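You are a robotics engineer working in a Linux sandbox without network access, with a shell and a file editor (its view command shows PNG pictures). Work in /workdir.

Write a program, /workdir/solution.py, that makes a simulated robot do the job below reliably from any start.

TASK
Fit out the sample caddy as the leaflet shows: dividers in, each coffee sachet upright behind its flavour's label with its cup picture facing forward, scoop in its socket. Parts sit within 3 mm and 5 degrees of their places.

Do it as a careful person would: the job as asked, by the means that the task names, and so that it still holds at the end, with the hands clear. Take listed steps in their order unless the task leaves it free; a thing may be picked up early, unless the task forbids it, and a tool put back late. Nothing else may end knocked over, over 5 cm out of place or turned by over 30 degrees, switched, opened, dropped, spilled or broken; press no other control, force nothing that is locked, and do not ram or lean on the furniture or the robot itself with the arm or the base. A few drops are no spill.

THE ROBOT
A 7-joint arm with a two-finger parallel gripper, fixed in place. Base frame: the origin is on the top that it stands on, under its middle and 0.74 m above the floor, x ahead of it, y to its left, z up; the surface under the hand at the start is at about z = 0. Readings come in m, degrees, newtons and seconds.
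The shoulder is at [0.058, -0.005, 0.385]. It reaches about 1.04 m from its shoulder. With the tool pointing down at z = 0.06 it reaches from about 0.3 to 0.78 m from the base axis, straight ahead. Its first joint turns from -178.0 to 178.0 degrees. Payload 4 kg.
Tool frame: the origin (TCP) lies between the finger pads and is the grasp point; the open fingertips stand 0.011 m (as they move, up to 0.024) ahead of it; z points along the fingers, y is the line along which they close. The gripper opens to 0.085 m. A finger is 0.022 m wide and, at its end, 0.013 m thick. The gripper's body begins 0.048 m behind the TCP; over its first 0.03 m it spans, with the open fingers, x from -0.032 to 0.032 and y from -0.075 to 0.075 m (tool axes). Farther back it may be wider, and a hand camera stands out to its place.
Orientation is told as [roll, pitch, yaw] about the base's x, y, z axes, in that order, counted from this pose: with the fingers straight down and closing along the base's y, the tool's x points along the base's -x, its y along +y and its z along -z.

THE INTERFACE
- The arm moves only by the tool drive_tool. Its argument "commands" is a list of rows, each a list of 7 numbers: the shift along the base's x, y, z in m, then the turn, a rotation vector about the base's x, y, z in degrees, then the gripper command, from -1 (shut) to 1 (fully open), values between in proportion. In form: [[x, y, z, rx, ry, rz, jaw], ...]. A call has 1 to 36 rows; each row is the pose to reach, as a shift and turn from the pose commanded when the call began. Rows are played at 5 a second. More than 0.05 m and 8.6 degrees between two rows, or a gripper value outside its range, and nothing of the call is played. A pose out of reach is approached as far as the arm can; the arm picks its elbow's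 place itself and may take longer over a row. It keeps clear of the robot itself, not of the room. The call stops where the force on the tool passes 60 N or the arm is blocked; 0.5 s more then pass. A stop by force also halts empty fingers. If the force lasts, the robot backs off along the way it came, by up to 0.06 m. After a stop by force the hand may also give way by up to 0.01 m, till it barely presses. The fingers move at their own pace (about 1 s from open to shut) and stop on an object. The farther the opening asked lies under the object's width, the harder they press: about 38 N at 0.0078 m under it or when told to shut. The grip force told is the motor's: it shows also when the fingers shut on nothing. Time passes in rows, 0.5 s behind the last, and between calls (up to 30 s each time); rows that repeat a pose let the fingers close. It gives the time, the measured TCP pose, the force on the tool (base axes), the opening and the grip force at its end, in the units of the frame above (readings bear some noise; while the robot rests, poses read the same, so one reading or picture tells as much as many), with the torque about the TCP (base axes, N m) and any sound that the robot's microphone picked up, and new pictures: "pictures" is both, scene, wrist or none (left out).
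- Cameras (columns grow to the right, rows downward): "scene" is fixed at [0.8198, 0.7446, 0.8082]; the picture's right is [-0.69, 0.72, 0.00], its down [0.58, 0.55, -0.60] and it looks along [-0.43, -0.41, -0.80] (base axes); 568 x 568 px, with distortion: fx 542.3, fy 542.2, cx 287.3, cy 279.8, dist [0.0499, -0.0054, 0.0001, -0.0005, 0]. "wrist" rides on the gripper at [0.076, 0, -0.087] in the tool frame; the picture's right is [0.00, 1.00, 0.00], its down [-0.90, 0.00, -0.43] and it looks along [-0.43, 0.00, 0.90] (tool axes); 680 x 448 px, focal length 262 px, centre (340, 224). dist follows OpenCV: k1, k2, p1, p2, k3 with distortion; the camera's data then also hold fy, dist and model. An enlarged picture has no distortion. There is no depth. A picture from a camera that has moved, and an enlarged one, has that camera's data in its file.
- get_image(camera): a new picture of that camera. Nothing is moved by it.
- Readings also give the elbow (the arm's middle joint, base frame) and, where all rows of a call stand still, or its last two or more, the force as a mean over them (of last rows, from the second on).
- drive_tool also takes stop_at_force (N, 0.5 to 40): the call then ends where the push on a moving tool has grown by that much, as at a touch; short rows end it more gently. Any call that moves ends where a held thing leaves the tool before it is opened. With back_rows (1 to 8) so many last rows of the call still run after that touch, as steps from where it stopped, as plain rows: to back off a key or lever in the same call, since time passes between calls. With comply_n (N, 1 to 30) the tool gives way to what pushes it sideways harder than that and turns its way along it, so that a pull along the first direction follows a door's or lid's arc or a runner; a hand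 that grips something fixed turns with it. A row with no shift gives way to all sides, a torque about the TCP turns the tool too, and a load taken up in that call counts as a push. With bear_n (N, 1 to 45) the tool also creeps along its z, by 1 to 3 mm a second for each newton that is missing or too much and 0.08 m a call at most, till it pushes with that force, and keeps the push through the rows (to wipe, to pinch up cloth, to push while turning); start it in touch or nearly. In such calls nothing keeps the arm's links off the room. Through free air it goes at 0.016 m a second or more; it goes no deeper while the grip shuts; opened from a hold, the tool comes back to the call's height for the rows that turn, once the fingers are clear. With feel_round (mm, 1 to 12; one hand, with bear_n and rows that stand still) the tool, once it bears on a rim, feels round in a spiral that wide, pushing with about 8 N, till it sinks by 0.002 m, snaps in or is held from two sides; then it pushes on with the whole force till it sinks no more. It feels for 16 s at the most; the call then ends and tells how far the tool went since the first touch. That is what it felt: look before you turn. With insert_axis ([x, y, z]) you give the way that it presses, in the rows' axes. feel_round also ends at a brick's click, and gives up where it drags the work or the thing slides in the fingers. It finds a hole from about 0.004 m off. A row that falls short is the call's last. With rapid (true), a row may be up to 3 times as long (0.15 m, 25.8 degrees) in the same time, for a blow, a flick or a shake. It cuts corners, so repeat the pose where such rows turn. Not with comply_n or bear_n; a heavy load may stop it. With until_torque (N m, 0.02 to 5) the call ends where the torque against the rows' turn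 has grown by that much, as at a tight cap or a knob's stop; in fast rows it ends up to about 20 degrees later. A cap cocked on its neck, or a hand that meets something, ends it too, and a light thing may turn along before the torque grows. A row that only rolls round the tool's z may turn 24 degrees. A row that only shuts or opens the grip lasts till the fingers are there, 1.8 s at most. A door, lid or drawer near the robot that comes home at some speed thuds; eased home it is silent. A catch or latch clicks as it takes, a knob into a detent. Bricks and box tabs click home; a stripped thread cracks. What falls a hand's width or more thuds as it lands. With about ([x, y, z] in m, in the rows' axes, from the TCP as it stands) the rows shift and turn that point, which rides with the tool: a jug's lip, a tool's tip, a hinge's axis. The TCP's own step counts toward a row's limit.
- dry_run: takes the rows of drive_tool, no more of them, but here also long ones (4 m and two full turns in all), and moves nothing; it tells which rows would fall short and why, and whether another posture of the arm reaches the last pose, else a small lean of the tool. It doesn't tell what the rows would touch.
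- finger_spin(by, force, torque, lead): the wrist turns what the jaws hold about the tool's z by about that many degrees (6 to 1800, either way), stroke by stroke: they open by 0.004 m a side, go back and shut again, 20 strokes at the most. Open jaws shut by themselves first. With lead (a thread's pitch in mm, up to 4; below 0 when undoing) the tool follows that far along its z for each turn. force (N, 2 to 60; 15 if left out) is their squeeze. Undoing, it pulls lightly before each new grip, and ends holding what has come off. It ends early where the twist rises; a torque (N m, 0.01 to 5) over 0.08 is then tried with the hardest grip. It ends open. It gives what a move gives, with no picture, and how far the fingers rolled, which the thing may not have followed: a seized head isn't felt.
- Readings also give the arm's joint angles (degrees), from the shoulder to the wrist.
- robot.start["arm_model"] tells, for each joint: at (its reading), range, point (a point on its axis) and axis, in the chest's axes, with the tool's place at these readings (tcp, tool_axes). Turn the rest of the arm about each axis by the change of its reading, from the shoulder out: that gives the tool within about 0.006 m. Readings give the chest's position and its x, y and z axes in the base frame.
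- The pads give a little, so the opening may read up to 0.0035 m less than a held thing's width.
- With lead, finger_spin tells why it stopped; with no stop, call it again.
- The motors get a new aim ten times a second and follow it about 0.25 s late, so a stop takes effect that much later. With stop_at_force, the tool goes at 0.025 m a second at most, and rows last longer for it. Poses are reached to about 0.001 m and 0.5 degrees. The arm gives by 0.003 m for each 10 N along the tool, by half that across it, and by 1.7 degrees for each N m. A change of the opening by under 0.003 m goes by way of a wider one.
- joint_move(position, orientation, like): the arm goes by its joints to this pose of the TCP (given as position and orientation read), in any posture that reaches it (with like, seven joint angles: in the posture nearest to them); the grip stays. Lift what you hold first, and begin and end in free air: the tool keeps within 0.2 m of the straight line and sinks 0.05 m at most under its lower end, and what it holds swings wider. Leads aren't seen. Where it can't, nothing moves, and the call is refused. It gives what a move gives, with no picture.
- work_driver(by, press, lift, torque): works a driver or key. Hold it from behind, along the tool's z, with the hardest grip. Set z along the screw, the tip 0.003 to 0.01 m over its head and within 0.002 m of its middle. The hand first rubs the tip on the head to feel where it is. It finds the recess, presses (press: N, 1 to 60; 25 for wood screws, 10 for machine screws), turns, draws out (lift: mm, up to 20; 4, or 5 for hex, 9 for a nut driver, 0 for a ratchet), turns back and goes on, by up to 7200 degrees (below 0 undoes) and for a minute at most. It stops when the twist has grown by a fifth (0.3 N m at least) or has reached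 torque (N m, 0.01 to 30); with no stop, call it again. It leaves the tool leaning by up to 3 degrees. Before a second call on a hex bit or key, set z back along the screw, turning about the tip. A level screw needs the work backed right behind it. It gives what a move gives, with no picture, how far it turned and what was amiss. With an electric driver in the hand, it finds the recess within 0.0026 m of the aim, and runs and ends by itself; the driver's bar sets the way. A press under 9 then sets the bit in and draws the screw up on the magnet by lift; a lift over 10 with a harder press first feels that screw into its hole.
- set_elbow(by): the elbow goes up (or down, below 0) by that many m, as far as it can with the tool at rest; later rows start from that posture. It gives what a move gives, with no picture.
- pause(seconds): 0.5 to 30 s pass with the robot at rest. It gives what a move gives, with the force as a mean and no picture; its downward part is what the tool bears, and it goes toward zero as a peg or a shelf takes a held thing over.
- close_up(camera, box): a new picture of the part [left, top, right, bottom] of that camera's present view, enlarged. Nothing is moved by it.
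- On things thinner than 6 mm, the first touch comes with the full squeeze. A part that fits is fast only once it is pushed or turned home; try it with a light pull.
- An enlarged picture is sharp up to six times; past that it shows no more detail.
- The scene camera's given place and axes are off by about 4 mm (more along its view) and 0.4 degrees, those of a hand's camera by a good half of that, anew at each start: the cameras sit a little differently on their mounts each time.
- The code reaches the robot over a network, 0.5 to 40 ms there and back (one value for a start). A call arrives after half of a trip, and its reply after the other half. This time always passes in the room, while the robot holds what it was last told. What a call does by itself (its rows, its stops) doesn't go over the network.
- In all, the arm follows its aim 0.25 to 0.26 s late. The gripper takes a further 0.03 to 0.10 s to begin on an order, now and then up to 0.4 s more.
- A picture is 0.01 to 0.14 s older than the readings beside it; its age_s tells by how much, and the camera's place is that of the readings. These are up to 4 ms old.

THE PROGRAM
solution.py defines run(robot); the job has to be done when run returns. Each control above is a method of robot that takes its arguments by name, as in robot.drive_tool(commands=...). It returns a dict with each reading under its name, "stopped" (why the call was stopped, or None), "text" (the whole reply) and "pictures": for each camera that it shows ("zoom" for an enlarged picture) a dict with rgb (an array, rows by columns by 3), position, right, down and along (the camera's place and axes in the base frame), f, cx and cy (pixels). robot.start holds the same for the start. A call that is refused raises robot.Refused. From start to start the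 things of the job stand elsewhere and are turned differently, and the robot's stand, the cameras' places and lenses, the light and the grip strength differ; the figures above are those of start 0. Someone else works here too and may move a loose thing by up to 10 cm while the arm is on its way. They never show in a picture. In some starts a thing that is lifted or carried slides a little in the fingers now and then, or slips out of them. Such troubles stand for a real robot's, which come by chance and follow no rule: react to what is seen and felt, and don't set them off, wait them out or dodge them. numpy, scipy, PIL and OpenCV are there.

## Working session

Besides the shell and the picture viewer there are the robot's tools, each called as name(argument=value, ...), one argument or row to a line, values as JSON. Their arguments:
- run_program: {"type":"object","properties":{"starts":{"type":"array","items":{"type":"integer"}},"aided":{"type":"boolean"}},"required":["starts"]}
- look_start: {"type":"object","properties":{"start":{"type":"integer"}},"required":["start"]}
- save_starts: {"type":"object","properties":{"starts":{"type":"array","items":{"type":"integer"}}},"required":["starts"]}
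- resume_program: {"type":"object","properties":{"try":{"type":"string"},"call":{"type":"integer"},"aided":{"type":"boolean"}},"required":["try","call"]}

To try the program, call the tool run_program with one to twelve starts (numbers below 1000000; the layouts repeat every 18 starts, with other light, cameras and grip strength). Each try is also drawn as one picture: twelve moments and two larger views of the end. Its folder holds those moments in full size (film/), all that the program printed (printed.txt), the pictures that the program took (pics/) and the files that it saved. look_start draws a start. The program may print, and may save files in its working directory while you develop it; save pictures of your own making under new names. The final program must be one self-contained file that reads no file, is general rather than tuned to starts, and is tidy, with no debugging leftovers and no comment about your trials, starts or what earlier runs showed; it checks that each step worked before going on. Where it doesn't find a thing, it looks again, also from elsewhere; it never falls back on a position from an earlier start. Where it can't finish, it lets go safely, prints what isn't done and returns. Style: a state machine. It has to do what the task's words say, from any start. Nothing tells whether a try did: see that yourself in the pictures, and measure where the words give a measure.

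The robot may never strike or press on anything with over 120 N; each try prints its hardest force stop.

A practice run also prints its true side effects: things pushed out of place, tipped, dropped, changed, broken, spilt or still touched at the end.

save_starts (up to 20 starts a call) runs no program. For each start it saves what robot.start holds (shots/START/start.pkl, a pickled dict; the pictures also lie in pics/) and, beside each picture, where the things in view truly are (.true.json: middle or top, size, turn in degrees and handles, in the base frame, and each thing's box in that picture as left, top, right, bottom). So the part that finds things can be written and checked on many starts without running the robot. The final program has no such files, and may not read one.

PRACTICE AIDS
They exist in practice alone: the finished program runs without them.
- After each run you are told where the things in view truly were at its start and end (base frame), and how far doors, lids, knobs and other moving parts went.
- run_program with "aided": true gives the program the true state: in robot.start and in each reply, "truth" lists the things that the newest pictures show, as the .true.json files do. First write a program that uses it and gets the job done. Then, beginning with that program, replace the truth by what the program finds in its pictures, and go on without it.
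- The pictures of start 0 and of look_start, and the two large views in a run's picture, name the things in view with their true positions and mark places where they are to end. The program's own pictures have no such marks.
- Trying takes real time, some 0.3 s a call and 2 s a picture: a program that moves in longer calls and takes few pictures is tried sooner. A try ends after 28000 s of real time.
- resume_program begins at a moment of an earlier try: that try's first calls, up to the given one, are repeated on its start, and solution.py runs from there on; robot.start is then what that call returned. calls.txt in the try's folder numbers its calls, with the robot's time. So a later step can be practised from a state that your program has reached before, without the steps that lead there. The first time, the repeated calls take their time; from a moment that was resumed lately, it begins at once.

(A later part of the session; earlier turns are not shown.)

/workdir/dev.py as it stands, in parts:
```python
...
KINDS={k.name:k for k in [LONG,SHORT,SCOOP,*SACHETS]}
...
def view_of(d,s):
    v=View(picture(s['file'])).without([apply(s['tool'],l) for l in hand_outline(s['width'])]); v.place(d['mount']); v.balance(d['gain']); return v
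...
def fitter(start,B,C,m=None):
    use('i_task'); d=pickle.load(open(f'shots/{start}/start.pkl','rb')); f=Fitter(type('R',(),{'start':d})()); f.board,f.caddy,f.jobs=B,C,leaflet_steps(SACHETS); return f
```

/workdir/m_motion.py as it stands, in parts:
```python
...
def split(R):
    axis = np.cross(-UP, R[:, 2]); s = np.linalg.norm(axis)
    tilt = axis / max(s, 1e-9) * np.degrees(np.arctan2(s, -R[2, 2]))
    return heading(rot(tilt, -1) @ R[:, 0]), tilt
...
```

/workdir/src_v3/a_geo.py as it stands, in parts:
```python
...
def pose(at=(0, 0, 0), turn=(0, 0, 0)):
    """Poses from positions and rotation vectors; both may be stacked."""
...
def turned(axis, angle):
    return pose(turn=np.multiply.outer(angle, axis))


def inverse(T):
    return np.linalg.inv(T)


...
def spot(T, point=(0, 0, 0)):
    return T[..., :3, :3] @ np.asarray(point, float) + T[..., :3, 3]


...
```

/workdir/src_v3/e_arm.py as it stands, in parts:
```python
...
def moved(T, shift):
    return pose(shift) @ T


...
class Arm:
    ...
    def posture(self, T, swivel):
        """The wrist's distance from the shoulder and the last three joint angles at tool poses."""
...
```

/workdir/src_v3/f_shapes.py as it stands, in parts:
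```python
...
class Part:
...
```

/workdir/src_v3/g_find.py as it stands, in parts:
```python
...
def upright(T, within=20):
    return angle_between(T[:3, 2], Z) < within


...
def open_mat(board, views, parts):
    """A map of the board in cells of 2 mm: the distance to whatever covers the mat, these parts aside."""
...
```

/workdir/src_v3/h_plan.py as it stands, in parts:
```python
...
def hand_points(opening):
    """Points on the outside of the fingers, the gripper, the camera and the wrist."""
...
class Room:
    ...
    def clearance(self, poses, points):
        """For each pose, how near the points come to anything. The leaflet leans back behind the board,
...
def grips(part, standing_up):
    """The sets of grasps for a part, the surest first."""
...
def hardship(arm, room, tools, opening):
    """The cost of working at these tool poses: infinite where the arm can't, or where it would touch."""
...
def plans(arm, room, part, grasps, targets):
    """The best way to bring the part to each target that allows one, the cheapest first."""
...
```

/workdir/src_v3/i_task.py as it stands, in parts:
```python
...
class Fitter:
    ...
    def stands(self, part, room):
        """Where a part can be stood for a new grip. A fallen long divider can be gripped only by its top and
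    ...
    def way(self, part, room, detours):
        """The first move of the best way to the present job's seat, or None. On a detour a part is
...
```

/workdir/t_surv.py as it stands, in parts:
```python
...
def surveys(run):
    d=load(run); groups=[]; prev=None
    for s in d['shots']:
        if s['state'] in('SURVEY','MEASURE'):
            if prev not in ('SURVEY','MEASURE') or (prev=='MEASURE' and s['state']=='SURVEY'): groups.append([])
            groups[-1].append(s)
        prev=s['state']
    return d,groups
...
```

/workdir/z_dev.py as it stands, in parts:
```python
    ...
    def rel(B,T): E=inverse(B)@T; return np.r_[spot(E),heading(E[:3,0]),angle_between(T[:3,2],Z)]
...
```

```bash
cd /workdir && cat src/c_view.py src/d_match.py src/e_arm.py
```

```text
# ---------------------------------------------------------------------------- pictures

MAT, WOOD, PAPER, ORANGE, BROWN, BLUE, LIT = range(7)
MAT_COLOUR = np.array([96.0, 124.0, 100.0])     # every picture is balanced to this


def ramp(value, zero, one):
    return np.clip((value - zero) / (one - zero), 0, 1)


def chroma(rgb):
    """How red and how yellow the pixels are, whatever their brightness."""
    red, green, blue = np.moveaxis(np.log(rgb + 8), -1, 0)
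    return red - green, green - blue


def tones(rgb):
    """For each material, how much each pixel looks like it (1) or like the bare mat instead (below 0)."""
    red, yellow = chroma(rgb)
    light = rgb[..., 0]
    mat = ramp(red, -0.06, -0.16) * ramp(yellow, 0.02, 0.14) * ramp(yellow, 0.55, 0.4)
    ruddy = ramp(red, 0.02, 0.11) * ramp(red - yellow / 2, 0.01, 0.09) * ramp(light, 200, 150) * ramp(yellow, 0.7, 0.55)
    dusky = ramp(red, -0.06, 0.04) * ramp(light, 135, 95) * ramp(yellow, 0.08, 0.16) * ramp(yellow, 0.46, 0.36)
    materials = [ramp(red, 0.02, 0.12) * ramp(yellow, 0.1, 0.2) * ramp(yellow, 0.85, 0.7),
                 ramp(red, -0.12, -0.04) * ramp(red, 0.15, 0.08) * ramp(yellow, 0.52, 0.38) * ramp(light, 90, 140),
                 ramp(red, 0.22, 0.34) * ramp(yellow, 0.52, 0.78),
                 np.maximum(ruddy, dusky),
                 ramp(red, -0.05, -0.2) * ramp(yellow, 0.1, -0.08),
                 ramp(light, 60, 260)]
    return [mat] + [material - 0.6 * mat for material in materials]


class View:
    """A picture with the place of the camera that took it."""

    def __init__(self, picture):
        self.rgb = cv2.GaussianBlur(np.uint8(picture["rgb"]), (0, 0), 0.6)
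        axes = np.column_stack([picture[name] for name in ("right", "down", "along")])
        self.told = pose(1000 * np.asarray(picture["position"]), turn_of(axes))
        self.focal = picture["f"], picture.get("fy", picture["f"])
        self.centre = picture["cx"] - 0.5, picture["cy"] - 0.5
        self.lens = picture.get("dist")
        self.place(np.eye(4))
        self.balance(np.ones(3))
        self.clear = np.full(self.rgb.shape[:2], 255, np.uint8)
        self.sight = None

    def without(self, lumps):
        """The same view, blind where these convex lumps are."""
        view = copy(self)
        view.clear = self.clear.copy()
        for corners in lumps:
            outline = np.stack(self.pixels(corners)[:2], -1)
            cv2.fillConvexPoly(view.clear, cv2.convexHull(outline.astype(np.int32)), 0)
        return view

    def among(self, things):
        """The same view, seeing no farther than the first of these things (boxes and a pose) at each pixel."""
        view, (height, width) = copy(self), self.clear.shape
        pixels = grid(np.arange(0, height + 3, 3), np.arange(0, width + 3, 3))[:, ::-1]
        rays = np.column_stack([(pixels - self.centre) / self.focal, np.ones(len(pixels))]) @ self.pose[:3, :3].T
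        sight = np.full(len(rays), 999.0)
        for solid, T in things:
            for box in solid:
                walls = (np.array(box)[:, None] - spot(inverse(T), self.eye)) / (rays @ T[:3, :3] + 1e-9)
                near, far = walls.min(axis=0).max(axis=1), walls.max(axis=0).min(axis=1)
                sight = np.where((0 < near) & (near < far), np.minimum(sight, near + 4), sight)
        view.sight = np.float32(sight).reshape(-1, (width + 5) // 3)
        return view

    def place(self, mount):
        """Correct the camera's pose by the error of its mount."""
        self.pose = self.told @ mount
        self.eye = spot(self.pose)

    def balance(self, gain):
        self.gain, self.maps = gain.astype(np.float32), {}

    def project(self, local):
        depth = np.maximum(local[..., 2], 1)
        x, y = local[..., 0] / depth, local[..., 1] / depth
        if self.lens is not None:
            square = np.minimum(x * x + y * y, 1)
            bulge = 1 + square * (self.lens[0] + square * (self.lens[1] + square * self.lens[4]))
            x, y = x * bulge, y * bulge
        return self.centre[0] + self.focal[0] * x, self.centre[1] + self.focal[1] * y, depth

    def pixels(self, points):
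        return self.project((points - self.eye) @ self.pose[:3, :3])

    def colours(self, u, v):
        """Balanced colours at these pixels; NaN where nothing of the room is seen."""
        return np.where(lookup(self.clear, u, v)[..., None] == 255, lookup(self.rgb * self.gain, u, v), np.nan)

    def tone_maps(self, level):
        """The tones as bytes, blurred twice as much at each level."""
        if level not in self.maps:
            self.maps[level] = np.uint8([cv2.GaussianBlur(m, (0, 0), 2 ** (level - 1)) for m in self.tone_maps(0)]
                                        if level else 100.5 + 100 * np.array(tones(self.rgb * self.gain)))
        return self.maps[level]

    def likeness(self, tone, u, v, blur=0):
        """How much these pixels look like the given materials; NaN where nothing is seen."""
        maps, (height, width) = self.tone_maps(int(np.round(np.log2(max(blur, 0.5)))) + 1), self.clear.shape
        values = lookup(maps.reshape(-1, width), u, v + height * tone) * np.float32(0.01) - 1
        return np.where(lookup(self.clear, u, v) == 255, values, np.float32("nan"))


def lookup(image, u, v):
    """The image's values between its pixels; 0 outside it."""
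    maps = np.zeros((2, 1 + u.size // 1000, 1000), np.float32)
    maps.reshape(2, -1)[:, :u.size] = u.ravel(), v.ravel()
    values = cv2.remap(image, *maps.clip(-9, 9999), cv2.INTER_LINEAR)
    return values.reshape(maps[0].size, -1)[:u.size].reshape(u.shape + image.shape[2:])


def colour_gain(views, points, reddest=-0.08):
    """The factors that give the mat, seen at some of these points, its true colour."""
    seen = np.vstack([view.colours(*view.pixels(points)[:2]) / view.gain for view in views])
    red, yellow = chroma(seen)
    green = (red < reddest) & (yellow > 0) & (yellow < 0.5)
    return MAT_COLOUR / np.median(seen[green], axis=0) if green.sum() > 50 else np.ones(3)


# ---------------------------------------------------------------------------- matching

RANDOM = np.random.default_rng(0)


def marks(tone, at, out=(0, 0, 0), face=(0, 0, 0), depth=9, telling=False):
    """Rows that describe a thing's look: points of one material. Where out is given, the
    material ends that way, and lasts for depth the other way. Where face is given, the
    point shows only from that side. The points of each material have to match as a group,
    and so do the telling points."""
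    at = np.atleast_2d(at)
    columns = (at, 3), (out, 3), (face, 3), (depth, 1), (tone, 1), (-1 if telling else tone, 1)
    return np.column_stack([np.broadcast_to(values, (len(at), n)) for values, n in columns]).astype(np.float32)


def evidence(look, poses, views, scale):
    """Per pose: how well the materials match, how clear their edges are, and how many views show it.
    Views count the more the more steeply they look down, as less is hidden from them."""
    at, out, face, depth, tone = look[:, :3], look[:, 3:6], look[:, 6:9], look[:, 9:10], look[:, 10]
    edge = out.any(axis=1)
    points = np.vstack([at - out * np.minimum(scale, depth), (at + out * scale)[edge]])
    tone = np.concatenate([tone, tone[edge]])
    steep = np.float32([unit(view.eye - spot(poses))[:, 2] ** (4 if view.sight is None else 1) for view in views])
    groups = (look[:, 11:] == np.unique(look[:, 11])).astype(np.float32)
    match, shown = np.zeros((2, len(poses), groups.shape[1]))
    contrast, edges = np.zeros((2, len(poses)))
    for view, worth in zip(views, ramp(steep / steep.max(axis=0), 0.2, 1)):
        if not worth.any():
            continue
        local = (inverse(view.pose) @ poses[worth > 0]).astype(np.float32)
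        u, v, distance = view.project(points @ local[:, :3, :3].transpose(0, 2, 1) + local[:, None, :3, 3])
        like = view.likeness(tone, u, v, 0.5 * scale * view.focal[0] / max(distance[:, 0].mean(), 80))
        if view.sight is not None:
            like[distance > lookup(view.sight, u / 3, v / 3)] = np.nan
        eye = -((local[:, None, :3, 3] @ local[:, :3, :3])[:, 0] + at.mean(axis=0))
        weight = np.where(face.any(axis=1), ramp(unit(eye) @ face.T, 0.08, 0.25), 1) * worth[worth > 0, None]
        inside = like[:, :len(look)]
        step = inside[:, edge] - like[:, len(look):]
        match[worth > 0] += np.nan_to_num(inside * weight) @ groups
        shown[worth > 0] += (np.isfinite(inside) * weight) @ groups
        contrast[worth > 0] += np.nansum(step * weight[:, edge], axis=1)
        edges[worth > 0] += np.sum(np.isfinite(step) * weight[:, edge], axis=1)
    match = np.prod(np.maximum((match + 0.05) / (shown + 0.1), 0.01), axis=1) ** (1 / groups.shape[1])
    return match, contrast / (edges + 1e-6), shown.sum(axis=1) / len(look)


def score(look, poses, views, scale, least=0):
    """How well the pictures bear out each of the poses; 0 where they show less of the look than least."""
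    batches = np.array_split(poses, 1 + len(poses) * len(look) // 300000)
    match, contrast, shown = np.hstack([evidence(look, batch, views, scale) for batch in batches])
    if look[:, 3:6].any():
        match = match ** 2 * (contrast + 0.03)
    return match * shown / (shown + 0.3) * (shown >= least)


def displaced(look, T, steps):
    """Poses shifted along and turned about the thing's own axes, which pass through the middle of its look."""
    pivot = look[:, :3].mean(axis=0)
    return T @ pose(pivot + steps[..., :3], steps[..., 3:]) @ pose(-pivot)


def refine(look, start, views, spread, scales):
    """The best pose near start. spread tells how far to search along and about the thing's axes."""
    reach = np.array(spread, float)
    mean, cover = np.zeros(6), np.diag(reach ** 2)
    for scale in scales:
        for _ in range(3):
            steps = RANDOM.multivariate_normal(mean, cover, 40 * np.count_nonzero(reach))
            steps[0] = mean
            best = steps[np.argsort(-score(look, displaced(look, start, steps), views, scale))[:len(steps) // 8]]
            cover = (best - mean).T @ (best - mean) / len(best) + np.diag((reach * scale / 60) ** 2)
            mean = best.mean(axis=0)
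    return displaced(look, start, mean)


def polish(look, T, views, spread):
    """Move the pose to the middle of the score's peak, one axis at a time."""
    for reach in [*np.diag(spread)[np.flatnonzero(spread)]] * 2:
        steps = np.outer(span(-1, 1, 0.06), reach)
        values = score(look, displaced(look, T, steps), views, 1.5)
        weights = np.maximum(values - values.max() + 0.3 * np.ptp(values), 0) + 1e-12
        T = displaced(look, T, weights @ steps / weights.sum())
    return T


def peaks(poses, values, apart, count):
    """The best poses, no two of them nearer than apart."""
    found, values = [], values.copy()
    while len(found) < count and values.max(initial=0) > 0:
        found.append(poses[values.argmax()])
        values[norm(spot(poses) - spot(found[-1])) < apart] = 0
    return np.reshape(found, (-1, 4, 4))


# ---------------------------------------------------------------------------- the arm

DOWN = np.diag([1.0, -1.0, -1.0, 1.0])
CAMERA = pose((76, 0, -87)) @ turned(Y, -25.4) @ turned(Z, 90)      # in the tool's frame


def tool_pose(at, yaw, lean=0):
    return pose(at) @ turned(Z, yaw) @ turned(Y, lean) @ DOWN


def moved(T, shift):
    return pose(shift) @ T


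def yaw_and_tilt(T):
    """An orientation as a turn about the vertical and then a tilt (a rotation vector)."""
    tilt = unit(np.cross(-Z, T[:3, 2])) * angle_between(-Z, T[:3, 2])
    return heading((pose(turn=-tilt) @ T)[:3, 0]), tilt


def tip_reach(opening):
    """How far the fingertips stand ahead of the TCP."""
    return 24 - 13 * (opening / 85) ** 2.6


def hand_outline(opening):
    """Convex lumps that cover what the wrist camera sees of the hand."""
    half, tip = opening / 2, tip_reach(opening)
    lumps = [grid([-8, 19], [-110, 110], [-60, -33])]
    for side in (-1, 1):
        pad = grid([-12, 12], [side * (half - 1), side * (half + 14)], [tip - 40, tip + 1])
        knuckle = grid([-14, 16], [side * (half - 1), side * (half + 34)], [tip - 70, tip - 46])
        lumps += [pad, knuckle]
    return lumps


class Arm:
    """Moves the tool and keeps the last readings."""

    def __init__(self, robot):
        self.robot, self.opening = robot, 85.0
        model = robot.start["arm_model"]
        joints = 1000 * np.array(model["point"])
        self.shoulder = 1000 * np.array(robot.start["chest position"]) + [*joints[0, :2], joints[1, 2]]
        self.upper, self.fore = norm(joints[3] - joints[1]), norm(joints[5] - joints[3])
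        self.hand = norm(1000 * np.array(model["tcp"]) - joints[5])
        self.note(robot.start)

    def note(self, reply):
        turn = Rotation.from_euler("xyz", reply["orientation"], degrees=True).as_rotvec(degrees=True)
        self.pose = pose(1000 * np.array(reply["position"]), turn) @ turned(Y, 180)
        self.at, self.width = spot(self.pose), 1000 * reply["width"]
        self.force, self.torque = np.array(reply["force"]), 1000 * np.array(reply["torque"])
        self.joints = np.array(reply["joint angles"])
        self.mean, self.doubt = self.pose, 1
        self.stopped, self.fell_short = reply["stopped"], "out of reach" in reply["text"]
        _, _, side, up = self.arm_plane(self.pose)
        elbow = 1000 * np.array(reply["elbow"]) - self.shoulder
        self.swivel = np.arctan2(elbow @ side, elbow @ up)

    def arm_plane(self, T):
        reach = spot(T, (0, 0, -self.hand)) - self.shoulder
        side = unit(np.cross(Z, reach))
        return norm(reach), unit(reach), side, np.cross(unit(reach), side)

    def posture(self, T, swivel):
        """The wrist's distance from the shoulder and the last three joint angles at tool poses."""
        reach, ahead, side, up = self.arm_plane(T)
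        along = (self.upper ** 2 - self.fore ** 2 + reach ** 2) / (2 * reach)
        across = np.sqrt(np.maximum(self.upper ** 2 - along ** 2, 1))
        elbow = ahead * along[..., None] + (up * np.cos(swivel) + side * np.sin(swivel)) * across[..., None]
        fore, tool = unit(ahead * reach[..., None] - elbow), T[..., :3, 2]
        bend = unit(np.cross(fore, tool))
        return (reach, -angle_about(fore, unit(np.cross(elbow, fore)), bend), angle_between(fore, tool),
                wrap(180 - angle_about(tool, bend, T[..., :3, 1])))

    def strain(self, T):
        """0 for easy tool poses, growing to 1 at the arm's limits."""
        strains = []
        for swivel in (0, self.swivel):
            reach, twist, bend, roll = self.posture(T, swivel)
            strains += [(reach - 690) / 32, (310 - reach) / 55, (abs(twist) - 60) / 50,
                        (28 - bend) / 18, (bend - 98) / 16, (abs(roll) - 145) / 25]
        return np.maximum(np.max(strains, axis=0), 0)

    def route(self, start, goal, step=40):
        """Poses along the straight line, turning the way round that the wrist allows."""
        (yaw, tilt), (end_yaw, end_tilt) = yaw_and_tilt(start), yaw_and_tilt(goal)
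        short = wrap(end_yaw - yaw)
        routes = []
        for turn in (short, short - np.copysign(360, short))[:1 + int(abs(short) > 12)]:
            count = max(norm(spot(goal) - spot(start)) / step, (abs(turn) + norm(end_tilt - tilt)) / 7.5, 1)
            part = np.linspace(0, 1, int(np.ceil(count)) + 1)[1:, None]
            routes.append(pose(spot(start) + part * (spot(goal) - spot(start)), tilt + part * (end_tilt - tilt))
                          @ turned(Z, yaw + part[:, 0] * turn) @ DOWN)
        return min(routes, key=lambda poses: len(poses) + 100 * self.jam(start, poses))

    def jam(self, start, poses):
        """Whether the last joint would have to pass its stop on the way."""
        roll = self.posture(np.concatenate([[start], poses]), self.swivel)[3]
        return bool(np.any(abs(np.diff(roll)) > 180))

    def drive(self, poses, **options):
        """The arm lands a little differently each time, so moves count from the mean of its nearby landings."""
        start, jaw = self.mean, np.clip(self.opening / 42.5 - 1, -1, 1)
        rows = np.array([[*(spot(T) - spot(start)) / 1000, *turn_of(T @ inverse(start)), jaw] for T in poses])
        doubt = self.doubt + (norm(rows[-1, :3]) / 0.15 + norm(rows[-1, 3:6]) / 20) ** 2
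        self.note(self.robot.drive_tool(commands=rows.tolist(), **options))
        if self.stopped or self.fell_short:
            return False
        self.mean, self.doubt = moved(self.pose, (spot(poses[-1]) - self.at) / (1 + doubt)), doubt / (1 + doubt)
        return True

    def follow(self, poses, **options):
        """Go through the poses; False if the arm was stopped or fell short."""
        batches = np.array_split(np.array([*poses, poses[-1]]), 1 + len(poses) // 22)
        return all(self.drive(batch, **options) for batch in batches)

    def move(self, goal, step=40, **options):
        return self.follow(self.route(self.mean, goal, step), **options)

    def shift(self, by, step=40, **options):
        return self.move(moved(self.mean, by), step, **options)

    def unwind(self, goal):
        """Rise, and go by the joints to an easy posture high above the goal."""
        self.shift(max(340 - self.at[2], 0) * Z)
        above = tool_pose((*spot(goal)[:2], 340), yaw_and_tilt(goal)[0], 0)
        outward = (spot(above) - self.shoulder) * [1, 1, 0]
        above = moved(above, unit(outward) * (np.clip(norm(outward), 380, 600) - norm(outward)))
        angles = Rotation.from_matrix((above @ turned(Y, 180))[:3, :3]).as_euler("xyz", degrees=True)
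        like = [heading(outward), 30, 0, 90, 0, 60, self.posture(above, 0)[3]]
        try:
            self.note(self.robot.joint_move(position=(spot(above) / 1000).tolist(), orientation=angles.tolist(),
                                            like=np.array(like).tolist()))
        except self.robot.Refused:
            return False
        return not self.stopped

    def grip(self, opening):
        self.opening = opening
        self.follow([self.mean])

    def picture(self):
        picture = self.robot.get_image(camera="wrist")["pictures"]["wrist"]
        return View(picture).without(apply(self.pose, lump) for lump in hand_outline(self.width))
```

```bash
cd /workdir && cat z_dev.py; echo ------; cat z_drop2.py; echo ------; cat z_mode.py; echo ------; cat dev.py; echo -----; cat t_surv.py; echo ----; cat sum.sh dl.sh lg.sh dev.sh build.sh; ls runs | tail -30
```

```text
import pickle, time as _time, traceback
def run(robot):
    np.set_printoptions(suppress=True, precision=1, linewidth=200)
    log=open('log.txt','w'); shots=[]; last={'r':robot.start,'n':0,'truth':robot.start.get('truth')}
    def P(*x): print(*x,file=log,flush=True)
    class Spy:
        start=robot.start; Refused=robot.Refused
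        def __getattr__(s,name):
            def call(**k):
                r=getattr(robot,name)(**k); last['n']+=1
                if 'position' in r: last['r']=r
                if r.get('pictures'): last['truth']=r.get('truth')
                if (r.get('stopped') and 'stop_at_force' not in k) or 'out of reach' in r['text'] or name=='joint_move' or r.get('sound'): P('    !',name,last['n'],r.get('stopped'),r.get('sound'),r['text'][:150] if 'out of reach' in r['text'] else '',np.array(r['joint angles']))
                return r
            return call
    f=Fitter(Spy()); G=globals(); now={'s':None}
    def rel(B,T): E=inverse(B)@T; return np.r_[spot(E),heading(E[:3,0]),angle_between(T[:3,2],Z)]
    def true(kind,T):
        c=spot(T,(0,3*(kind is SCOOP),kind.height/2)); l=[t for t in last['truth'] or [] if kind.name in t['name']]
        if not l: return ''
        t=min(l,key=lambda t:norm(1000*np.array(t['centre'])-c)); return 'true-est',(1000*np.array(t['centre'])-c)@T[:3,:3],round(float(wrap(t['yaw']-heading(T[:3,0]),180 if kind.reversible else 360)),1),t['tilt']
    pic=f.picture
    def picture():
        v=pic(); shots.append(dict(n=last['n'],state=now['s'],width=f.arm.width,tool=f.arm.pose,truth=last['truth'],job=f.jobs.index(f.job) if f.job else None,part=f.plan and (f.plan.part.kind.name,f.plan.part.pose),hold=f.hold,done=[j.done for j in f.jobs])); return v
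    f.picture=picture
    fi=f.feel_in
    def feel_in(aim,top,mouth):
        n=last['n']; e=fi(aim,top,mouth); R=f.plan.target[:3,:3]
        P('      low',rel(f.plan.target,f.arm.pose@inverse(f.hold))[:3],'aim',(spot(aim)-spot(f.plan.target))[:2]@R[:2,:2],'end',int(e),'calls',last['n']-n,'F',f.arm.force@R,'' if f.holding() else 'LOST')
        return e
    f.feel_in=feel_in
    state=State.LOCATE
    G['LAST']=lambda:last
    if 'inject' in G: inject(f,P)
    try:
        while state is not State.DONE:
            now['s']=state.name; t=_time.process_time(); before=f.plan and f.plan.part.pose; new=getattr(f,state.name.lower())(); x=[]
            if state is State.MEASURE and f.caddy is not None: x=[rel(f.board,f.caddy),spot(f.mount),turn_of(f.mount)*10]
            if state is State.TAKE_STOCK: shots[-1]['loose']=[(p.kind.name,p.pose) for p in f.loose]; x=['|%s %s %.1f'%(p.kind.name[:3],rel(f.board,p.pose).round().astype(int).tolist(),quality(p.kind,p.pose,f.views)) for p in f.loose]
            if state is State.CHOOSE and f.job: x=[f.job.kind.name,f.job.where]+([] if not f.plan or f.plan.final else ['detour',rel(f.board,f.plan.target)])
            if state is State.AIM and f.plan: p=f.plan.part; x=[rel(f.board,p.pose),'moved',rel(before,p.pose)[[0,1,3]],*true(p.kind,p.pose),'lean',round(angle_between((p.pose@f.plan.grasp)[:3,2],-Z)),'cost',round(f.plan.cost)]
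            if state in (State.GRASP,State.CARRY): x=['w %.1f'%f.arm.width,np.array(f.arm.joints).round()]
            if state is State.CHECK: x=[*true(f.job.kind,f.caddy@f.job.seat),*(['ADJ',rel(f.plan.target,f.plan.part.pose)] if new is State.GRASP else [])]
            P('%s>%s #%d t%.0f cpu%.0f'%(state.name,new.name,last['n'],last['r']['time'],_time.process_time()-t),*x); state=new
        if 'truth' in robot.start and f.jobs:
            now['s']='END'; f.look([spot(f.caddy,(0,-60,300))],[spot(f.caddy,(0,0,50))]); t=last['truth']+robot.get_image(camera='scene')['truth']
            cad=[x for x in t if 'sample caddy' in x['name']][0]; C=pose(1000*np.array(cad['centre']))@turned(Z,cad['yaw'])@pose((-16,0,-26)); out=[]
            for j in f.jobs:
                T=C@j.seat; c=spot(T,(0,3*(j.kind is SCOOP),j.kind.height/2)); l=[x for x in t if j.kind.name in x['name']]
                if not l: out.append('MISSING '+j.kind.name); continue
                x=min(l,key=lambda x:norm(1000*np.array(x['centre'])-c)); e=norm(1000*np.array(x['centre'])-c); a=max(abs(wrap(x['yaw']-heading(T[:3,0]),180 if j.kind.reversible else 360)),x['tilt'])
                out.append('%s%.1f/%.0f'%('BAD-' if e>3 or a>5 else '',e,a))
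            P('FINAL',*out,'rss',__import__('resource').getrusage(0).ru_maxrss//1000,'caddy',rel(f.board,C))
    except Exception:
        P(traceback.format_exc()); raise
    finally:
        pickle.dump(dict(shots=shots,board=f.board,caddy=f.caddy,mount=f.mount,mat=f.mat,gain=f.gain),open('dev.pkl','wb'))
------
def inject(f,P):
    carry=f.carry; arm=f.arm; rng=np.random.default_rng(int(abs(arm.at[0])*10)+SEED); ts=f.take_stock; todo=[]; st={}
    def t():
        if not st:
            st[0]=1; J=f.jobs; drop,skip=PICK(rng,J); todo.extend(drop)
            for j in skip: j.tries=99
        new=ts(); tr=f.robot.get_image(camera='scene').get('truth') or []
        for p in f.loose:
            if not upright(p.pose,1) or f.in_caddy(p.pose): P('   FALLEN',p.kind.name,spot(inverse(f.board)@p.pose,p.kind.middle).round(),'tilt',round(angle_between(p.pose[:3,2],Z)))
        P('   TRUE',[(t['name'][:5],spot(inverse(f.board),1000*np.array(t['centre'])).round().astype(int).tolist(),t['tilt']) for t in tr if t['tilt']>3 and 'leaflet' not in t['name']])
        return new
    def c():
        if f.job not in todo or not f.plan.final: return carry()
        todo.remove(f.job); k=f.job.kind
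        arm.shift(rng.uniform(25,45)*Z+rng.normal(0,3,3),20)
        if rng.random()<LATE:
            goal=moved(f.plan.target,(f.mouth()+25)*Z+rng.normal(0,2.5,3))@f.hold
            path=journey(arm,f.room(),goal,np.vstack([hand_points(4),apply(inverse(f.hold),k.body)]))
            arm.follow(path[:max(1,int(len(path)*rng.uniform(.1,.7)))])
        else: arm.shift(f.plan.part.pose[:3,1]*rng.choice([-1,1])*rng.uniform(6,14)+8*Z)
        if rng.random()<TILT: c0=spot(arm.pose); arm.move(pose(c0)@turned(f.plan.part.pose[:3,0] if 0 else (arm.pose@inverse(f.hold))[:3,0],rng.choice([-1,1])*rng.uniform(8,20))@pose(-c0)@arm.pose)
        P('   DROP',k.name,spot(inverse(f.board)@arm.pose@inverse(f.hold)).round())
        arm.grip(arm.width+12); return State.LOOK_BELOW
    f.carry=c; f.take_stock=t
------
SEED=2; LATE=0.35; TILT=1
def PICK(rng,J): return [J[2+rng.integers(2)],J[4+rng.integers(3)],J[7+rng.integers(3)],J[10+rng.integers(3)],J[13]], []
------
import glob,pickle,json,time,sys
from PIL import Image
from mont import mont
def use(*fs):
    for f in fs: exec(compile(open(f'src/{f}.py').read(),f,'exec'),globals())
use('a_geo','c_view','d_match','e_arm','f_shapes','g_find')
np.set_printoptions(suppress=True,precision=2,linewidth=170)
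def picture(f):
    c=json.load(open(f.replace('.png','.json'))); c['rgb']=np.array(Image.open(f).convert('RGB')); return c
def wrist(f,width=85):
    c=picture(f); T=View(c).told@inverse(CAMERA)
    return View(c).without([apply(T,l) for l in hand_outline(width)])
def survey(run):
    B=np.load(run+'/board.npy')@pose((0,0,8)); vs=[wrist(f) for f in sorted(glob.glob(run+'/pics/*wrist.png'))[1:]]
    return B,vs
def shown(v):
    im=np.clip(v.rgb*v.gain,0,255); im[v.clear==0]=im[v.clear==0]*.6+[60,0,60]; return im.astype('u1')
SACH=[(-205,110,4,0),(-205,55,5,0),(-205,0,6,0),(-205,-55,4,180),(-205,-110,5,0),(215,55,6,0),(215,0,5,180),(215,-55,4,0),(215,-110,6,0)]
def rel(B,T): E=inverse(B)@T; return np.r_[spot(E),heading(E[:3,0])]
def prepared(r):
    B,vs=survey(r); g=colour_gain(vs,board_places(B,10,-5))
    for v in vs: v.balance(g)
    C=find_caddy(B,vs[:6]); C,m,n=fit_rim(C,np.eye(4),vs,True)
    for v in vs: v.place(m)
    return B,vs,C,m,n
def truths(B,r):
    t=[(LONG,pose((0,y,0))) for y in (65,115)]+[(SHORT,pose((-305,y,0),90*Z)) for y in (70,-70)]+[(SACHETS[f-4],pose((x,y,0),a*Z)) for x,y,f,a in SACH]
    if int(r.split('start')[1])%18 not in (5,11): t.append((SCOOP,pose((310,-50,0))))
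    return [(k,B@T) for k,T in t]
def outside_caddy(C,P,m=0):
    L=apply(inverse(C),P); return (abs(L[:,0])>121+m)|(abs(L[:,1])>44+m)
use('h_plan')
KINDS={k.name:k for k in [LONG,SHORT,SCOOP,*SACHETS]}
def load(run):
    d=pickle.load(open(f'runs/{run}/dev.pkl','rb')); fs=sorted(glob.glob(f'runs/{run}/pics/*wrist.png'))[1:]
    assert len(fs)==len(d['shots']),(len(fs),len(d['shots']))
    for s,f in zip(d['shots'],fs): s['file']=f
    return d
def view_of(d,s):
    v=View(picture(s['file'])).without([apply(s['tool'],l) for l in hand_outline(s['width'])]); v.place(d['mount']); v.balance(d['gain']); return v
def overlay(v,look,T,size=200,zoom=2):
    P=apply(T,look[:,:3]); u,w,_=v.pixels(P); cx,cy=np.clip(u.mean(),size/2,680-size/2),np.clip(w.mean(),size/2,448-size/2); x0,y0=int(cx-size/2),int(cy-size/2)
    im=cv2.resize(shown(v)[y0:y0+size,x0:x0+size],None,fx=zoom,fy=zoom,interpolation=cv2.INTER_CUBIC)
    for a,b in zip(u,w): cv2.circle(im,(int((a-x0+.5)*zoom),int((b-y0+.5)*zoom)),1,(255,0,0),-1)
    return im
def true_pose(t,kind):
    T=turned(Z,t['yaw']); return pose(1000*np.array(t['centre'])-spot(T,(0,3*(kind is SCOOP),kind.height/2)))@T
def fitter(start,B,C,m=None):
    use('i_task'); d=pickle.load(open(f'shots/{start}/start.pkl','rb')); f=Fitter(type('R',(),{'start':d})()); f.board,f.caddy,f.jobs=B,C,leaflet_steps(SACHETS); return f
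-----
exec(open('dev.py').read())
def surveys(run):
    d=load(run); groups=[]; prev=None
    for s in d['shots']:
        if s['state'] in('SURVEY','MEASURE'):
            if prev not in ('SURVEY','MEASURE') or (prev=='MEASURE' and s['state']=='SURVEY'): groups.append([])
            groups[-1].append(s)
        prev=s['state']
    return d,groups
def test(run,k,quiet=False):
    d,groups=surveys(run); g=groups[k]; views=[view_of(d,s) for s in g]; jobs=leaflet_steps(SACHETS)
    for j,x in zip(jobs,g[0]['done']): j.done=x
    doubted=None if g[0]['job'] is None else jobs[g[0]['job']].kind
    wanted=Counter(j.kind for j in jobs if not j.done); seated=[Part(j.kind,d['caddy']@j.seat) for j in jobs if j.done]
    truth={(t['name'],tuple(t['centre'])):t for s in g for t in s['truth']}.values()
    t0=time.time(); found=find_loose(wanted,doubted,[],d['board'],d['caddy'],seated,views); out=[]
    for p in found:
        c=spot(p.pose,(0,3*(p.kind is SCOOP),p.kind.height/2)); l=[t for t in truth if p.kind.name in t['name']]
        t=min(l,key=lambda t:norm(1000*np.array(t['centre'])-c)); e=norm(1000*np.array(t['centre'])-c); a=angle_between(p.pose[:3,2],Z)
        if e>3 or a>0.5 or t['tilt']>2: out.append('%s %s err %.0f tilt %.0f/%d'%(p.kind.name[:5],spot(inverse(d['board']),c).round(),e,a,t['tilt']))
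    print(run,k,'doubt',doubted and doubted.name[:5],'t%.0f'%(time.time()-t0),'missing',[k.name[:5] for k in (wanted-Counter(p.kind for p in found)).elements()],out,flush=True)
    return d,views,found,seated,truth
if __name__=='__main__':
    for a in sys.argv[1:]:
        run,*ks=a.split(':')
        for k in map(int,ks) if ks else range(len(surveys(run)[1])): test(run,k)
----
#!/bin/bash
# usage: sum.sh NNN -> one digest per start
for d in /workdir/runs/$1_start*; do l=$d/log.txt; echo "== $(basename $d) surveys $(grep -c 'SURVEY>' $l) lows $(grep -c ' low ' $l) press $(grep -c 'PRESS>' $l) $(tail -2 $l | grep -o 'DONE.*')"; cat $d/printed.txt; grep -h "FINAL\|  ! \|LOST\|Traceback\|>SURVEY\|>PUT_BACK\|ADJ \|Error" $l | grep -v "LOCATE>SURVEY #1 " | cut -c1-170; done
#!/bin/bash
# usage: dl.sh NNN -> what happened from each drop or loss to the next finished job
for d in /workdir/runs/$1_start*; do echo "== $(basename $d)"; /workdir/lg.sh $(basename $d) | awk '/DROP|LOOK_BELOW|>SURVEY|Traceback/{on=1} on{print} /^CHECK>CHOOSE/{on=0} /^FINAL/{if(!on)print}' | grep -v "^RELEASE>CH\|^GRASP>CARRY\|^CARRY>INSERT\|^INSERT>REL\|^CARRY>LOOK\|^LEAVE\|^PRESS>CH" | sed 's/ cpu[0-9] / /; s/BAD-[0-9][0-9][0-9]*[.][0-9]\/[0-9]*/-/g; s/ lean/ ln/; s/ calls [0-9]* F.*//' | cut -c1-160; done
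#!/bin/bash
# usage: lg.sh RUN [from] -> compact log
tail -n +${2:-1} /workdir/runs/$1/log.txt | grep -v "^SURVEY>MEASURE\|^MEASURE>TAKE\|^LOCATE>" | sed 's/^\(TAKE_STOCK>CHOOSE[^|]*\)|.*/\1/; s/  */ /g' | cut -c1-190
cd /workdir; ./build.sh src/[a-i]_*.py ${1:-z_dev.py}
#!/bin/bash
# usage: build.sh files... -> solution.py
cat "$@" > /workdir/solution.py && python3 -m py_compile /workdir/solution.py && wc -l /workdir/solution.py
026_start63
026_start64
026_start65
026_start69
026_start70
026_start77
027_start69
028_start72
028_start73
028_start74
028_start75
028_start76
029_start100
029_start101
029_start102
029_start103
029_start104
029_start105
030_start110
030_start111
030_start112
030_start113
031_start114
031_start115
031_start116
031_start117
032_start118
032_start119
032_start120
032_start121
```

```bash
cd /workdir && grep -n "FALLEN\|TRUE\|DROP\|^CHOOSE" runs/032_start120/log.txt | cut -c1-170 | tail -40; echo; grep -n "FALLEN\|TRUE\|DROP\|^CHOOSE" runs/032_start121/log.txt | cut -c1-170 | head -30
```

```text
115:CHOOSE>AIM #350 t666 cpu0 vanilla nut sachet middle row
118:   DROP vanilla nut sachet [217. -78.  54.]
123:   FALLEN vanilla nut sachet [192. -43.  46.] tilt 67
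124:   FALLEN medium roast sachet [-136.   32.   12.] tilt 92
125:   TRUE [('mediu', [-136, 32, 11], 93), ('choco', [215, 6, 51], 9), ('vanil', [191, -42, 46], 66)]
127:CHOOSE>AIM #395 t737 cpu1 vanilla nut sachet middle row
135:CHOOSE>AIM #414 t800 cpu0 chocolate sachet front row
138:   DROP chocolate sachet [ 37. -78. 149.]
143:   FALLEN medium roast sachet [-138.   32.   12.] tilt 92
144:   FALLEN chocolate sachet [-125.  206.   15.] tilt 65
145:   TRUE [('mediu', [-139, 32, 11], 93), ('choco', [195, -1018, -740], 93), ('vanil', [197, -28, 26], 93)]
147:CHOOSE>AIM #459 t869 cpu1 vanilla nut sachet front row
151:   FALLEN medium roast sachet [-137.   31.   12.] tilt 92
152:   FALLEN chocolate sachet [-117.  206.   15.] tilt 64
153:   FALLEN vanilla nut sachet [198. -29.  26.] tilt 92
154:   TRUE [('mediu', [-137, 31, 11], 93), ('choco', [197, -1019, -740], 93), ('vanil', [198, -29, 26], 93)]
156:CHOOSE>SURVEY #487 t942 cpu3 vanilla nut sachet front row
159:   FALLEN medium roast sachet [-136.   31.   12.] tilt 92
160:   FALLEN chocolate sachet [-117.  205.   15.] tilt 64
161:   FALLEN vanilla nut sachet [198. -29.  26.] tilt 92
162:   TRUE [('mediu', [-137, 32, 11], 93), ('choco', [196, -1019, -740], 93), ('vanil', [199, -29, 26], 93)]
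164:CHOOSE>SURVEY #512 t1016 cpu4 vanilla nut sachet front row
167:   FALLEN medium roast sachet [-136.   32.   12.] tilt 92
168:   FALLEN chocolate sachet [-118.  206.   14.] tilt 65
169:   FALLEN vanilla nut sachet [198. -29.  26.] tilt 92
170:   TRUE [('mediu', [-136, 32, 11], 93), ('choco', [197, -1019, -740], 93), ('vanil', [199, -29, 26], 93)]
172:CHOOSE>SURVEY #537 t1092 cpu5 vanilla nut sachet front row
175:   FALLEN medium roast sachet [-136.   31.   12.] tilt 92
176:   FALLEN chocolate sachet [-116.  204.   17.] tilt 62
177:   FALLEN vanilla nut sachet [198. -30.  26.] tilt 92
178:   TRUE [('mediu', [-136, 31, 11], 93), ('choco', [197, -1019, -740], 93), ('vanil', [199, -29, 26], 93)]
180:CHOOSE>AIM #562 t1169 cpu0 scoop socket
183:   DROP scoop [313. -54.  45.]
188:   FALLEN medium roast sachet [-137.   32.   12.] tilt 92
189:   FALLEN chocolate sachet [-124.  207.   11.] tilt 69
190:   FALLEN vanilla nut sachet [197. -29.  26.] tilt 92
191:   FALLEN scoop [311. -33.  75.] tilt 20
192:   TRUE [('mediu', [-138, 32, 11], 93), ('choco', [195, -1018, -740], 93), ('vanil', [197, -28, 26], 93), ('coffe', [311, -30, 74], 19)]
194:CHOOSE>AIM #607 t1262 cpu0 scoop socket
202:CHOOSE>LEAVE #633 t1335 cpu0 scoop socket

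4:   TRUE []
6:CHOOSE>AIM #26 t44 cpu0 long divider back grooves
14:CHOOSE>AIM #45 t99 cpu0 long divider front grooves
22:CHOOSE>AIM #64 t132 cpu0 short divider left slots
31:CHOOSE>AIM #86 t173 cpu0 short divider right slots
34:   DROP short divider [-328.  -65.   34.]
39:   FALLEN short divider [-309.  -63.   16.] tilt 90
40:   TRUE [('short', [-310, -63, 16], 90)]
42:CHOOSE>SURVEY #130 t242 cpu7 short divider right slots
45:   FALLEN short divider [-308.  -63.   16.] tilt 92
46:   TRUE [('short', [-309, -63, 16], 90)]
48:CHOOSE>SURVEY #154 t316 cpu6 short divider right slots
51:   FALLEN short divider [-308.  -64.   17.] tilt 90
52:   TRUE [('short', [-308, -64, 16], 90)]
54:CHOOSE>LEAVE #179 t371 cpu7 short divider right slots
```

```bash
cd /workdir && cat > t_way.py <<'E'
exec(open('t_surv.py').read().split("if __name__")[0])
def state(run,k):
    d,groups=surveys(run); g=groups[k]; views=[view_of(d,s) for s in g]
    f=fitter(int(run.split('start')[1])%18,d['board'],d['caddy']); 
    for j,x in zip(f.jobs,g[0]['done']): j.done=x
    f.loose=[Part(KINDS[n],T) for n,T in g[-1]['loose']]; f.views=views; f.fresh=True
    f.mat=open_mat(f.board,views,[p for p in f.loose if not upright(p.pose)])
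    return d,f
def why(f,part):
    room=f.room(part); arm=f.arm
    print(part.kind.name,spot(inverse(f.board)@part.pose,part.kind.middle).round(),'axis',(inverse(f.board)@part.pose)[:3,2].round(2),'base',spot(part.pose).round())
    for stand in (True,False):
      for g in grips(part,stand):
        tools=part.pose@g.tools
        if not len(tools): print('  none'); continue
        strain=np.max([arm.strain(T) for T in (tools,moved(tools,70*Z),tools@pose(-35*Z))],axis=0); able=(strain<1)&(tools[:,2,2]<-0.45)
        def gap(r): return np.min([r.clearance(tools[able]@pose(-b*Z),hand_points(g.opening)) for b in (0,18)],axis=0) if able.any() else np.array([-99.])
        r2=copy(room); r2.mat=None; r3=copy(room); r3.things=[]; r4=copy(r2); r4.things=[]
        print('  ',stand,'open',g.opening,'n',len(tools),'able',able.sum(),'gap all %.1f nomat %.1f nothings %.1f bare %.1f'%tuple(gap(r).max() for r in (room,r2,r3,r4)),'free',(gap(room)>0).sum())
if __name__=='__main__':
  for a in sys.argv[1:]:
    run,k=a.split(':'); d,f=state(run,int(k))
    for p in f.loose:
        if not upright(p.pose,1):
            why(f,p); f.job=[j for j in f.jobs if j.kind is p.kind][-1]; w=f.way(p,f.room(p),2); print('   way',w and (rel(f.board,w.target).round(),round(w.cost)))
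E
python3 -c "
exec(open('t_surv.py').read().split('if __name__')[0])
for r in ('032_start118','032_start120','032_start121'):
    d,g=surveys(r); print(r,len(g),['loose' in x[-1] for x in g])
"; python3 t_way.py 032_start120:7 032_start121:2
```

```text
032_start118 11 [True, True, True, True, True, True, True, True, True, True, True]
032_start120 11 [True, True, True, True, True, True, True, True, True, True, True]
032_start121 4 [True, True, True, True]
medium roast sachet [-138.   32.   12.] axis [ 0.21  0.98 -0.03] base [554. -21.  21.]
   True open 24 n 62 able 0 gap all -99.0 nomat -99.0 nothings -99.0 bare -99.0 free 0
   True open 85 n 204 able 48 gap all -1.0 nomat 2.2 nothings -1.0 bare 3.3 free 0
   False open 24 n 62 able 0 gap all -99.0 nomat -99.0 nothings -99.0 bare -99.0 free 0
   False open 85 n 204 able 48 gap all -1.0 nomat 2.2 nothings -1.0 bare 3.3 free 0
   way None
chocolate sachet [-118.  206.   15.] axis [-0.    0.9   0.44] base [ 407. -125.    1.]
   True open 24 n 62 able 0 gap all -99.0 nomat -99.0 nothings -99.0 bare -99.0 free 0
   True open 85 n 204 able 67 gap all -8.7 nomat -8.7 nothings -8.7 bare -8.7 free 0
   False open 24 n 62 able 0 gap all -99.0 nomat -99.0 nothings -99.0 bare -99.0 free 0
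   False open 85 n 204 able 67 gap all -8.7 nomat -8.7 nothings -8.7 bare -8.7 free 0
   way None
vanilla nut sachet [197. -29.  26.] axis [-0.36  0.93 -0.03] base [339. 278.  36.]
   True open 24 n 62 able 0 gap all -99.0 nomat -99.0 nothings -99.0 bare -99.0 free 0
   True open 85 n 204 able 48 gap all 1.8 nomat 3.9 nothings 1.8 bare 26.7 free 20
   False open 24 n 62 able 0 gap all -99.0 nomat -99.0 nothings -99.0 bare -99.0 free 0
   False open 85 n 204 able 48 gap all 1.8 nomat 3.9 nothings 1.8 bare 26.7 free 20
   way None
short divider [-308.  -63.   16.] axis [ 0.98  0.18 -0.03] base [429. 104.  25.]
   True open 24 n 62 able 0 gap all -99.0 nomat -99.0 nothings -99.0 bare -99.0 free 0
   True open 85 n 204 able 170 gap all 19.7 nomat 20.3 nothings 19.9 bare 20.3 free 52
   False open 24 n 62 able 0 gap all -99.0 nomat -99.0 nothings -99.0 bare -99.0 free 0
   False open 85 n 204 able 170 gap all 19.7 nomat 20.3 nothings 19.9 bare 20.3 free 52
   way None
```

```bash
cd /workdir && cat > t_way2.py <<'E'
exec(open('t_way.py').read().rsplit("if __name__",1)[0])
for a,name in (('032_start120:7','vanilla'),('032_start121:2','short')):
    run,k=a.split(':'); d,f=state(run,int(k)); p=[p for p in f.loose if name in p.kind.name and not upright(p.pose)][0]
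    f.job=[j for j in f.jobs if j.kind is p.kind][-1]; room=f.room(p); arm=f.arm
    print(a,'board',rel(np.eye(4),f.board),'up',p.pose[2,:3])
    g=grips(p,True)[1]; c=hardship(arm,room,p.pose@g.tools,85); ok=np.isfinite(c)
    lean=np.round(np.degrees(np.arcsin(-g.tools[:,2,2].clip(-1,1))))
    print(' free leans',Counter(lean[ok]))
    beds=f.beds(p,room); st=f.stands(p,room); print(' beds',len(beds),{tuple(spot(inverse(f.board)@b,p.kind.middle)[:2].round()) for b in beds},'stands',len(st),{tuple(spot(inverse(f.board)@b,p.kind.middle)[:2].round()) for b in st})
    pl=plans(arm,room,p,g,beds); print(' to beds',len(pl),[rel(f.board,q.target).round() for q in pl[:8]])
    for q in pl[:30:3]:
        P=Part(p.kind,q.target); g2=grips(P,True)[1]; c=hardship(arm,room,P.pose@g2.tools,85); l=np.round(np.degrees(np.arcsin(-g2.tools[:,2,2].clip(-1,1))))
        print('   bed',rel(f.board,q.target).round(),'free leans',sorted(set(l[np.isfinite(c)])))
    im=np.clip(f.mat*4,0,255).astype('u1').T[::-1]; cv2.imwrite(f'pics/mat_{name}.png',cv2.resize(im,None,fx=2,fy=2))
a,b=[cv2.imread(f'pics/mat_{n}.png') for n in ('vanilla','short')]; cv2.imwrite('pics/mats.png',np.vstack([a,b]))
E
python3 t_way2.py
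```

```text
032_start120:7 board [437.23  72.45   8.   134.95] up [ 0.03 -1.   -0.03]
 free leans Counter({np.float64(-15.0): 4, np.float64(-22.0): 4, np.float64(-30.0): 4, np.float64(-37.0): 4, np.float64(-7.0): 2, np.float64(-45.0): 2})
 beds 10 {(np.float64(0.0), np.float64(49.0))} stands 28 {(np.float64(308.0), np.float64(29.0)), (np.float64(0.0), np.float64(49.0)), (np.float64(-278.0), np.float64(0.0))}
 to beds 2 [array([ -48.,   62.,   10., -105.]), array([ -35.,   84.,   10., -135.])]
   bed [ -48.   62.   10. -105.] free leans [np.float64(-52.0), np.float64(-45.0), np.float64(-37.0), np.float64(-30.0), np.float64(-22.0), np.float64(-15.0), np.float64(-7.0), np.float64(15.0), np.float64(23.0)]
032_start121:2 board [360.1  439.44   8.    90.02] up [ 0.01 -1.   -0.03]
 free leans Counter({np.float64(8.0): 12, np.float64(0.0): 12, np.float64(-15.0): 8, np.float64(-30.0): 6, np.float64(-22.0): 6, np.float64(15.0): 4, np.float64(23.0): 2, np.float64(-37.0): 2})
 beds 14 {(np.float64(-288.0), np.float64(-108.0)), (np.float64(0.0), np.float64(49.0))} stands 0 set()
 to beds 12 [array([-24.,  35.,   2., -60.]), array([-28.,  49.,   2., -90.]), array([-14.,  25.,   2., -30.]), array([-0., 21.,  2., -0.]), array([ -24.,   63.,    2., -120.]), array([ -14.,   73.,    2., -150.]), array([  0.,  77.,   2., 180.]), array([ 14.,  73.,   2., 150.])]
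   bed [-24.  35.   2. -60.] free leans [np.float64(-15.0), np.float64(-7.0), np.float64(0.0), np.float64(8.0), np.float64(15.0), np.float64(23.0), np.float64(30.0), np.float64(38.0), np.float64(45.0), np.float64(53.0)]
   bed [-0. 21.  2. -0.] free leans [np.float64(-45.0), np.float64(-37.0), np.float64(-30.0), np.float64(-22.0), np.float64(-15.0), np.float64(-7.0), np.float64(0.0), np.float64(8.0), np.float64(15.0), np.float64(23.0), np.float64(30.0), np.float64(38.0)]
   bed [  0.  77.   2. 180.] free leans [np.float64(-37.0), np.float64(-30.0), np.float64(-22.0), np.float64(-15.0), np.float64(-7.0), np.float64(0.0), np.float64(8.0), np.float64(15.0), np.float64(23.0), np.float64(30.0), np.float64(38.0), np.float64(45.0)]
   bed [14. 25.  2. 30.] free leans [np.float64(-30.0), np.float64(-22.0), np.float64(-15.0), np.float64(-7.0), np.float64(0.0), np.float64(8.0), np.float64(15.0)]
```

View /workdir/pics/mats.png

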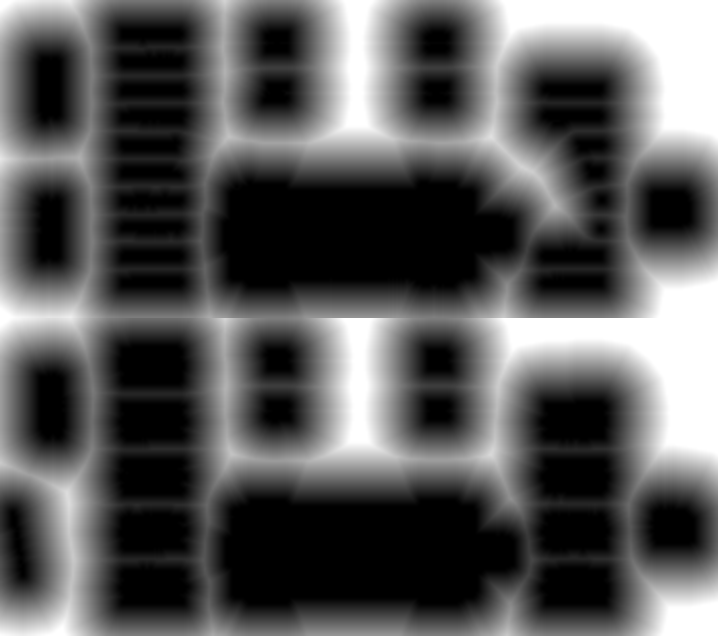

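```bash
cd /workdir && cat > t_way3.py <<'E'
exec(open('t_way.py').read().rsplit("if __name__",1)[0])
run,k='032_start121',2; d,f=state(run,k); p=[p for p in f.loose if not upright(p.pose)][0]
f.job=[j for j in f.jobs if j.kind is p.kind][-1]; room=f.room(p); arm=f.arm
g=grips(p,True)[1]; seats=f.caddy@f.job.seat@turned(Z,[0,180])
lean=np.round(np.degrees(np.arcsin(-g.tools[:,2,2].clip(-1,1))))
for s in seats:
    T=moved(s@g.tools,20*Z); strain=np.max([arm.strain(t) for t in (T,moved(T,70*Z),T@pose(-35*Z))],axis=0)
    gap=room.clearance(T,hand_points(83))
    for l in sorted(set(lean)):
        m=lean==l; print(l,'down %.2f'%T[m][:,2,2].min(),'strain %.1f'%strain[m].min(),'gap %.1f'%gap[m].max(), 'posture',np.round([x[m][strain[m].argmin()] for x in arm.posture(T,0)]))
E
python3 t_way3.py
```

```text
-60.0 down 0.87 strain 8.9 gap -252.8 posture [943. 148. 151. 125.]
-52.0 down 0.79 strain 9.2 gap -230.3 posture [952. 138. 154. 117.]
-45.0 down 0.71 strain 9.4 gap -202.4 posture [958. 126. 156. 108.]
-37.0 down 0.61 strain 9.5 gap -171.2 posture [962. 113. 157.  97.]
-30.0 down 0.50 strain 9.5 gap -135.8 posture [962.  99. 157.  86.]
-22.0 down 0.38 strain 9.4 gap -97.0 posture [959.  86. 156.  75.]
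-15.0 down 0.26 strain 9.2 gap -55.4 posture [952.  74. 154.  65.]
-7.0 down 0.13 strain 8.9 gap -17.7 posture [942.  64. 152.  57.]
0.0 down -0.00 strain 8.4 gap -4.8 posture [929.  55. 148.  51.]
8.0 down -0.13 strain 8.0 gap -4.9 posture [916.  48. 145.  45.]
15.0 down -0.26 strain 7.4 gap -1.5 posture [899.  41. 141.  42.]
23.0 down -0.38 strain 6.7 gap -1.5 posture [879.  36. 137.  39.]
30.0 down -0.50 strain 6.0 gap 4.9 posture [ 856.   31.  132. -144.]
38.0 down -0.61 strain 5.1 gap 5.1 posture [ 831.   27.  128. -145.]
45.0 down -0.71 strain 4.2 gap 5.9 posture [ 804.   23.  123. -146.]
53.0 down -0.79 strain 3.2 gap 8.4 posture [774.  20. 118.  33.]
60.0 down -0.87 strain 2.1 gap 11.0 posture [743.  16. 113.  33.]
-60.0 down 0.87 strain 2.6 gap -252.8 posture [ 757. -154.  118.  -34.]
-52.0 down 0.79 strain 2.0 gap -230.3 posture [ 740. -147.  114.  147.]
-45.0 down 0.71 strain 1.9 gap -202.4 posture [ 707. -135.  122.  -20.]
-37.0 down 0.61 strain 1.6 gap -171.2 posture [ 674. -126.  121.  -12.]
-30.0 down 0.50 strain 1.3 gap -135.8 posture [ 640. -120.  117.   -7.]
-22.0 down 0.38 strain 1.1 gap -97.0 posture [ 593. -115.  112.   -1.]
-15.0 down 0.26 strain 1.1 gap -55.4 posture [ 563. -113.  105.    1.]
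-7.0 down 0.13 strain 1.0 gap -19.4 posture [ 534. -112.   98.    2.]
0.0 down -0.00 strain 1.0 gap -5.0 posture [ 520. -112.   91.    3.]
8.0 down -0.13 strain 1.0 gap -1.6 posture [ 485. -112.   83.    2.]
15.0 down -0.26 strain 1.1 gap -1.5 posture [ 467. -113.   75.    1.]
23.0 down -0.38 strain 1.1 gap -1.5 posture [ 454. -114.   67.   -2.]
30.0 down -0.50 strain 1.1 gap 4.9 posture [ 447. -114.   57.   -6.]
38.0 down -0.61 strain 1.0 gap 5.1 posture [ 447. -112.   48.  168.]
45.0 down -0.71 strain 0.9 gap 5.9 posture [ 453. -106.   38.  158.]
53.0 down -0.79 strain 0.7 gap 8.4 posture [466. -95.  30. 143.]
60.0 down -0.87 strain 0.4 gap 11.0 posture [485. -73.  24. 119.]
```

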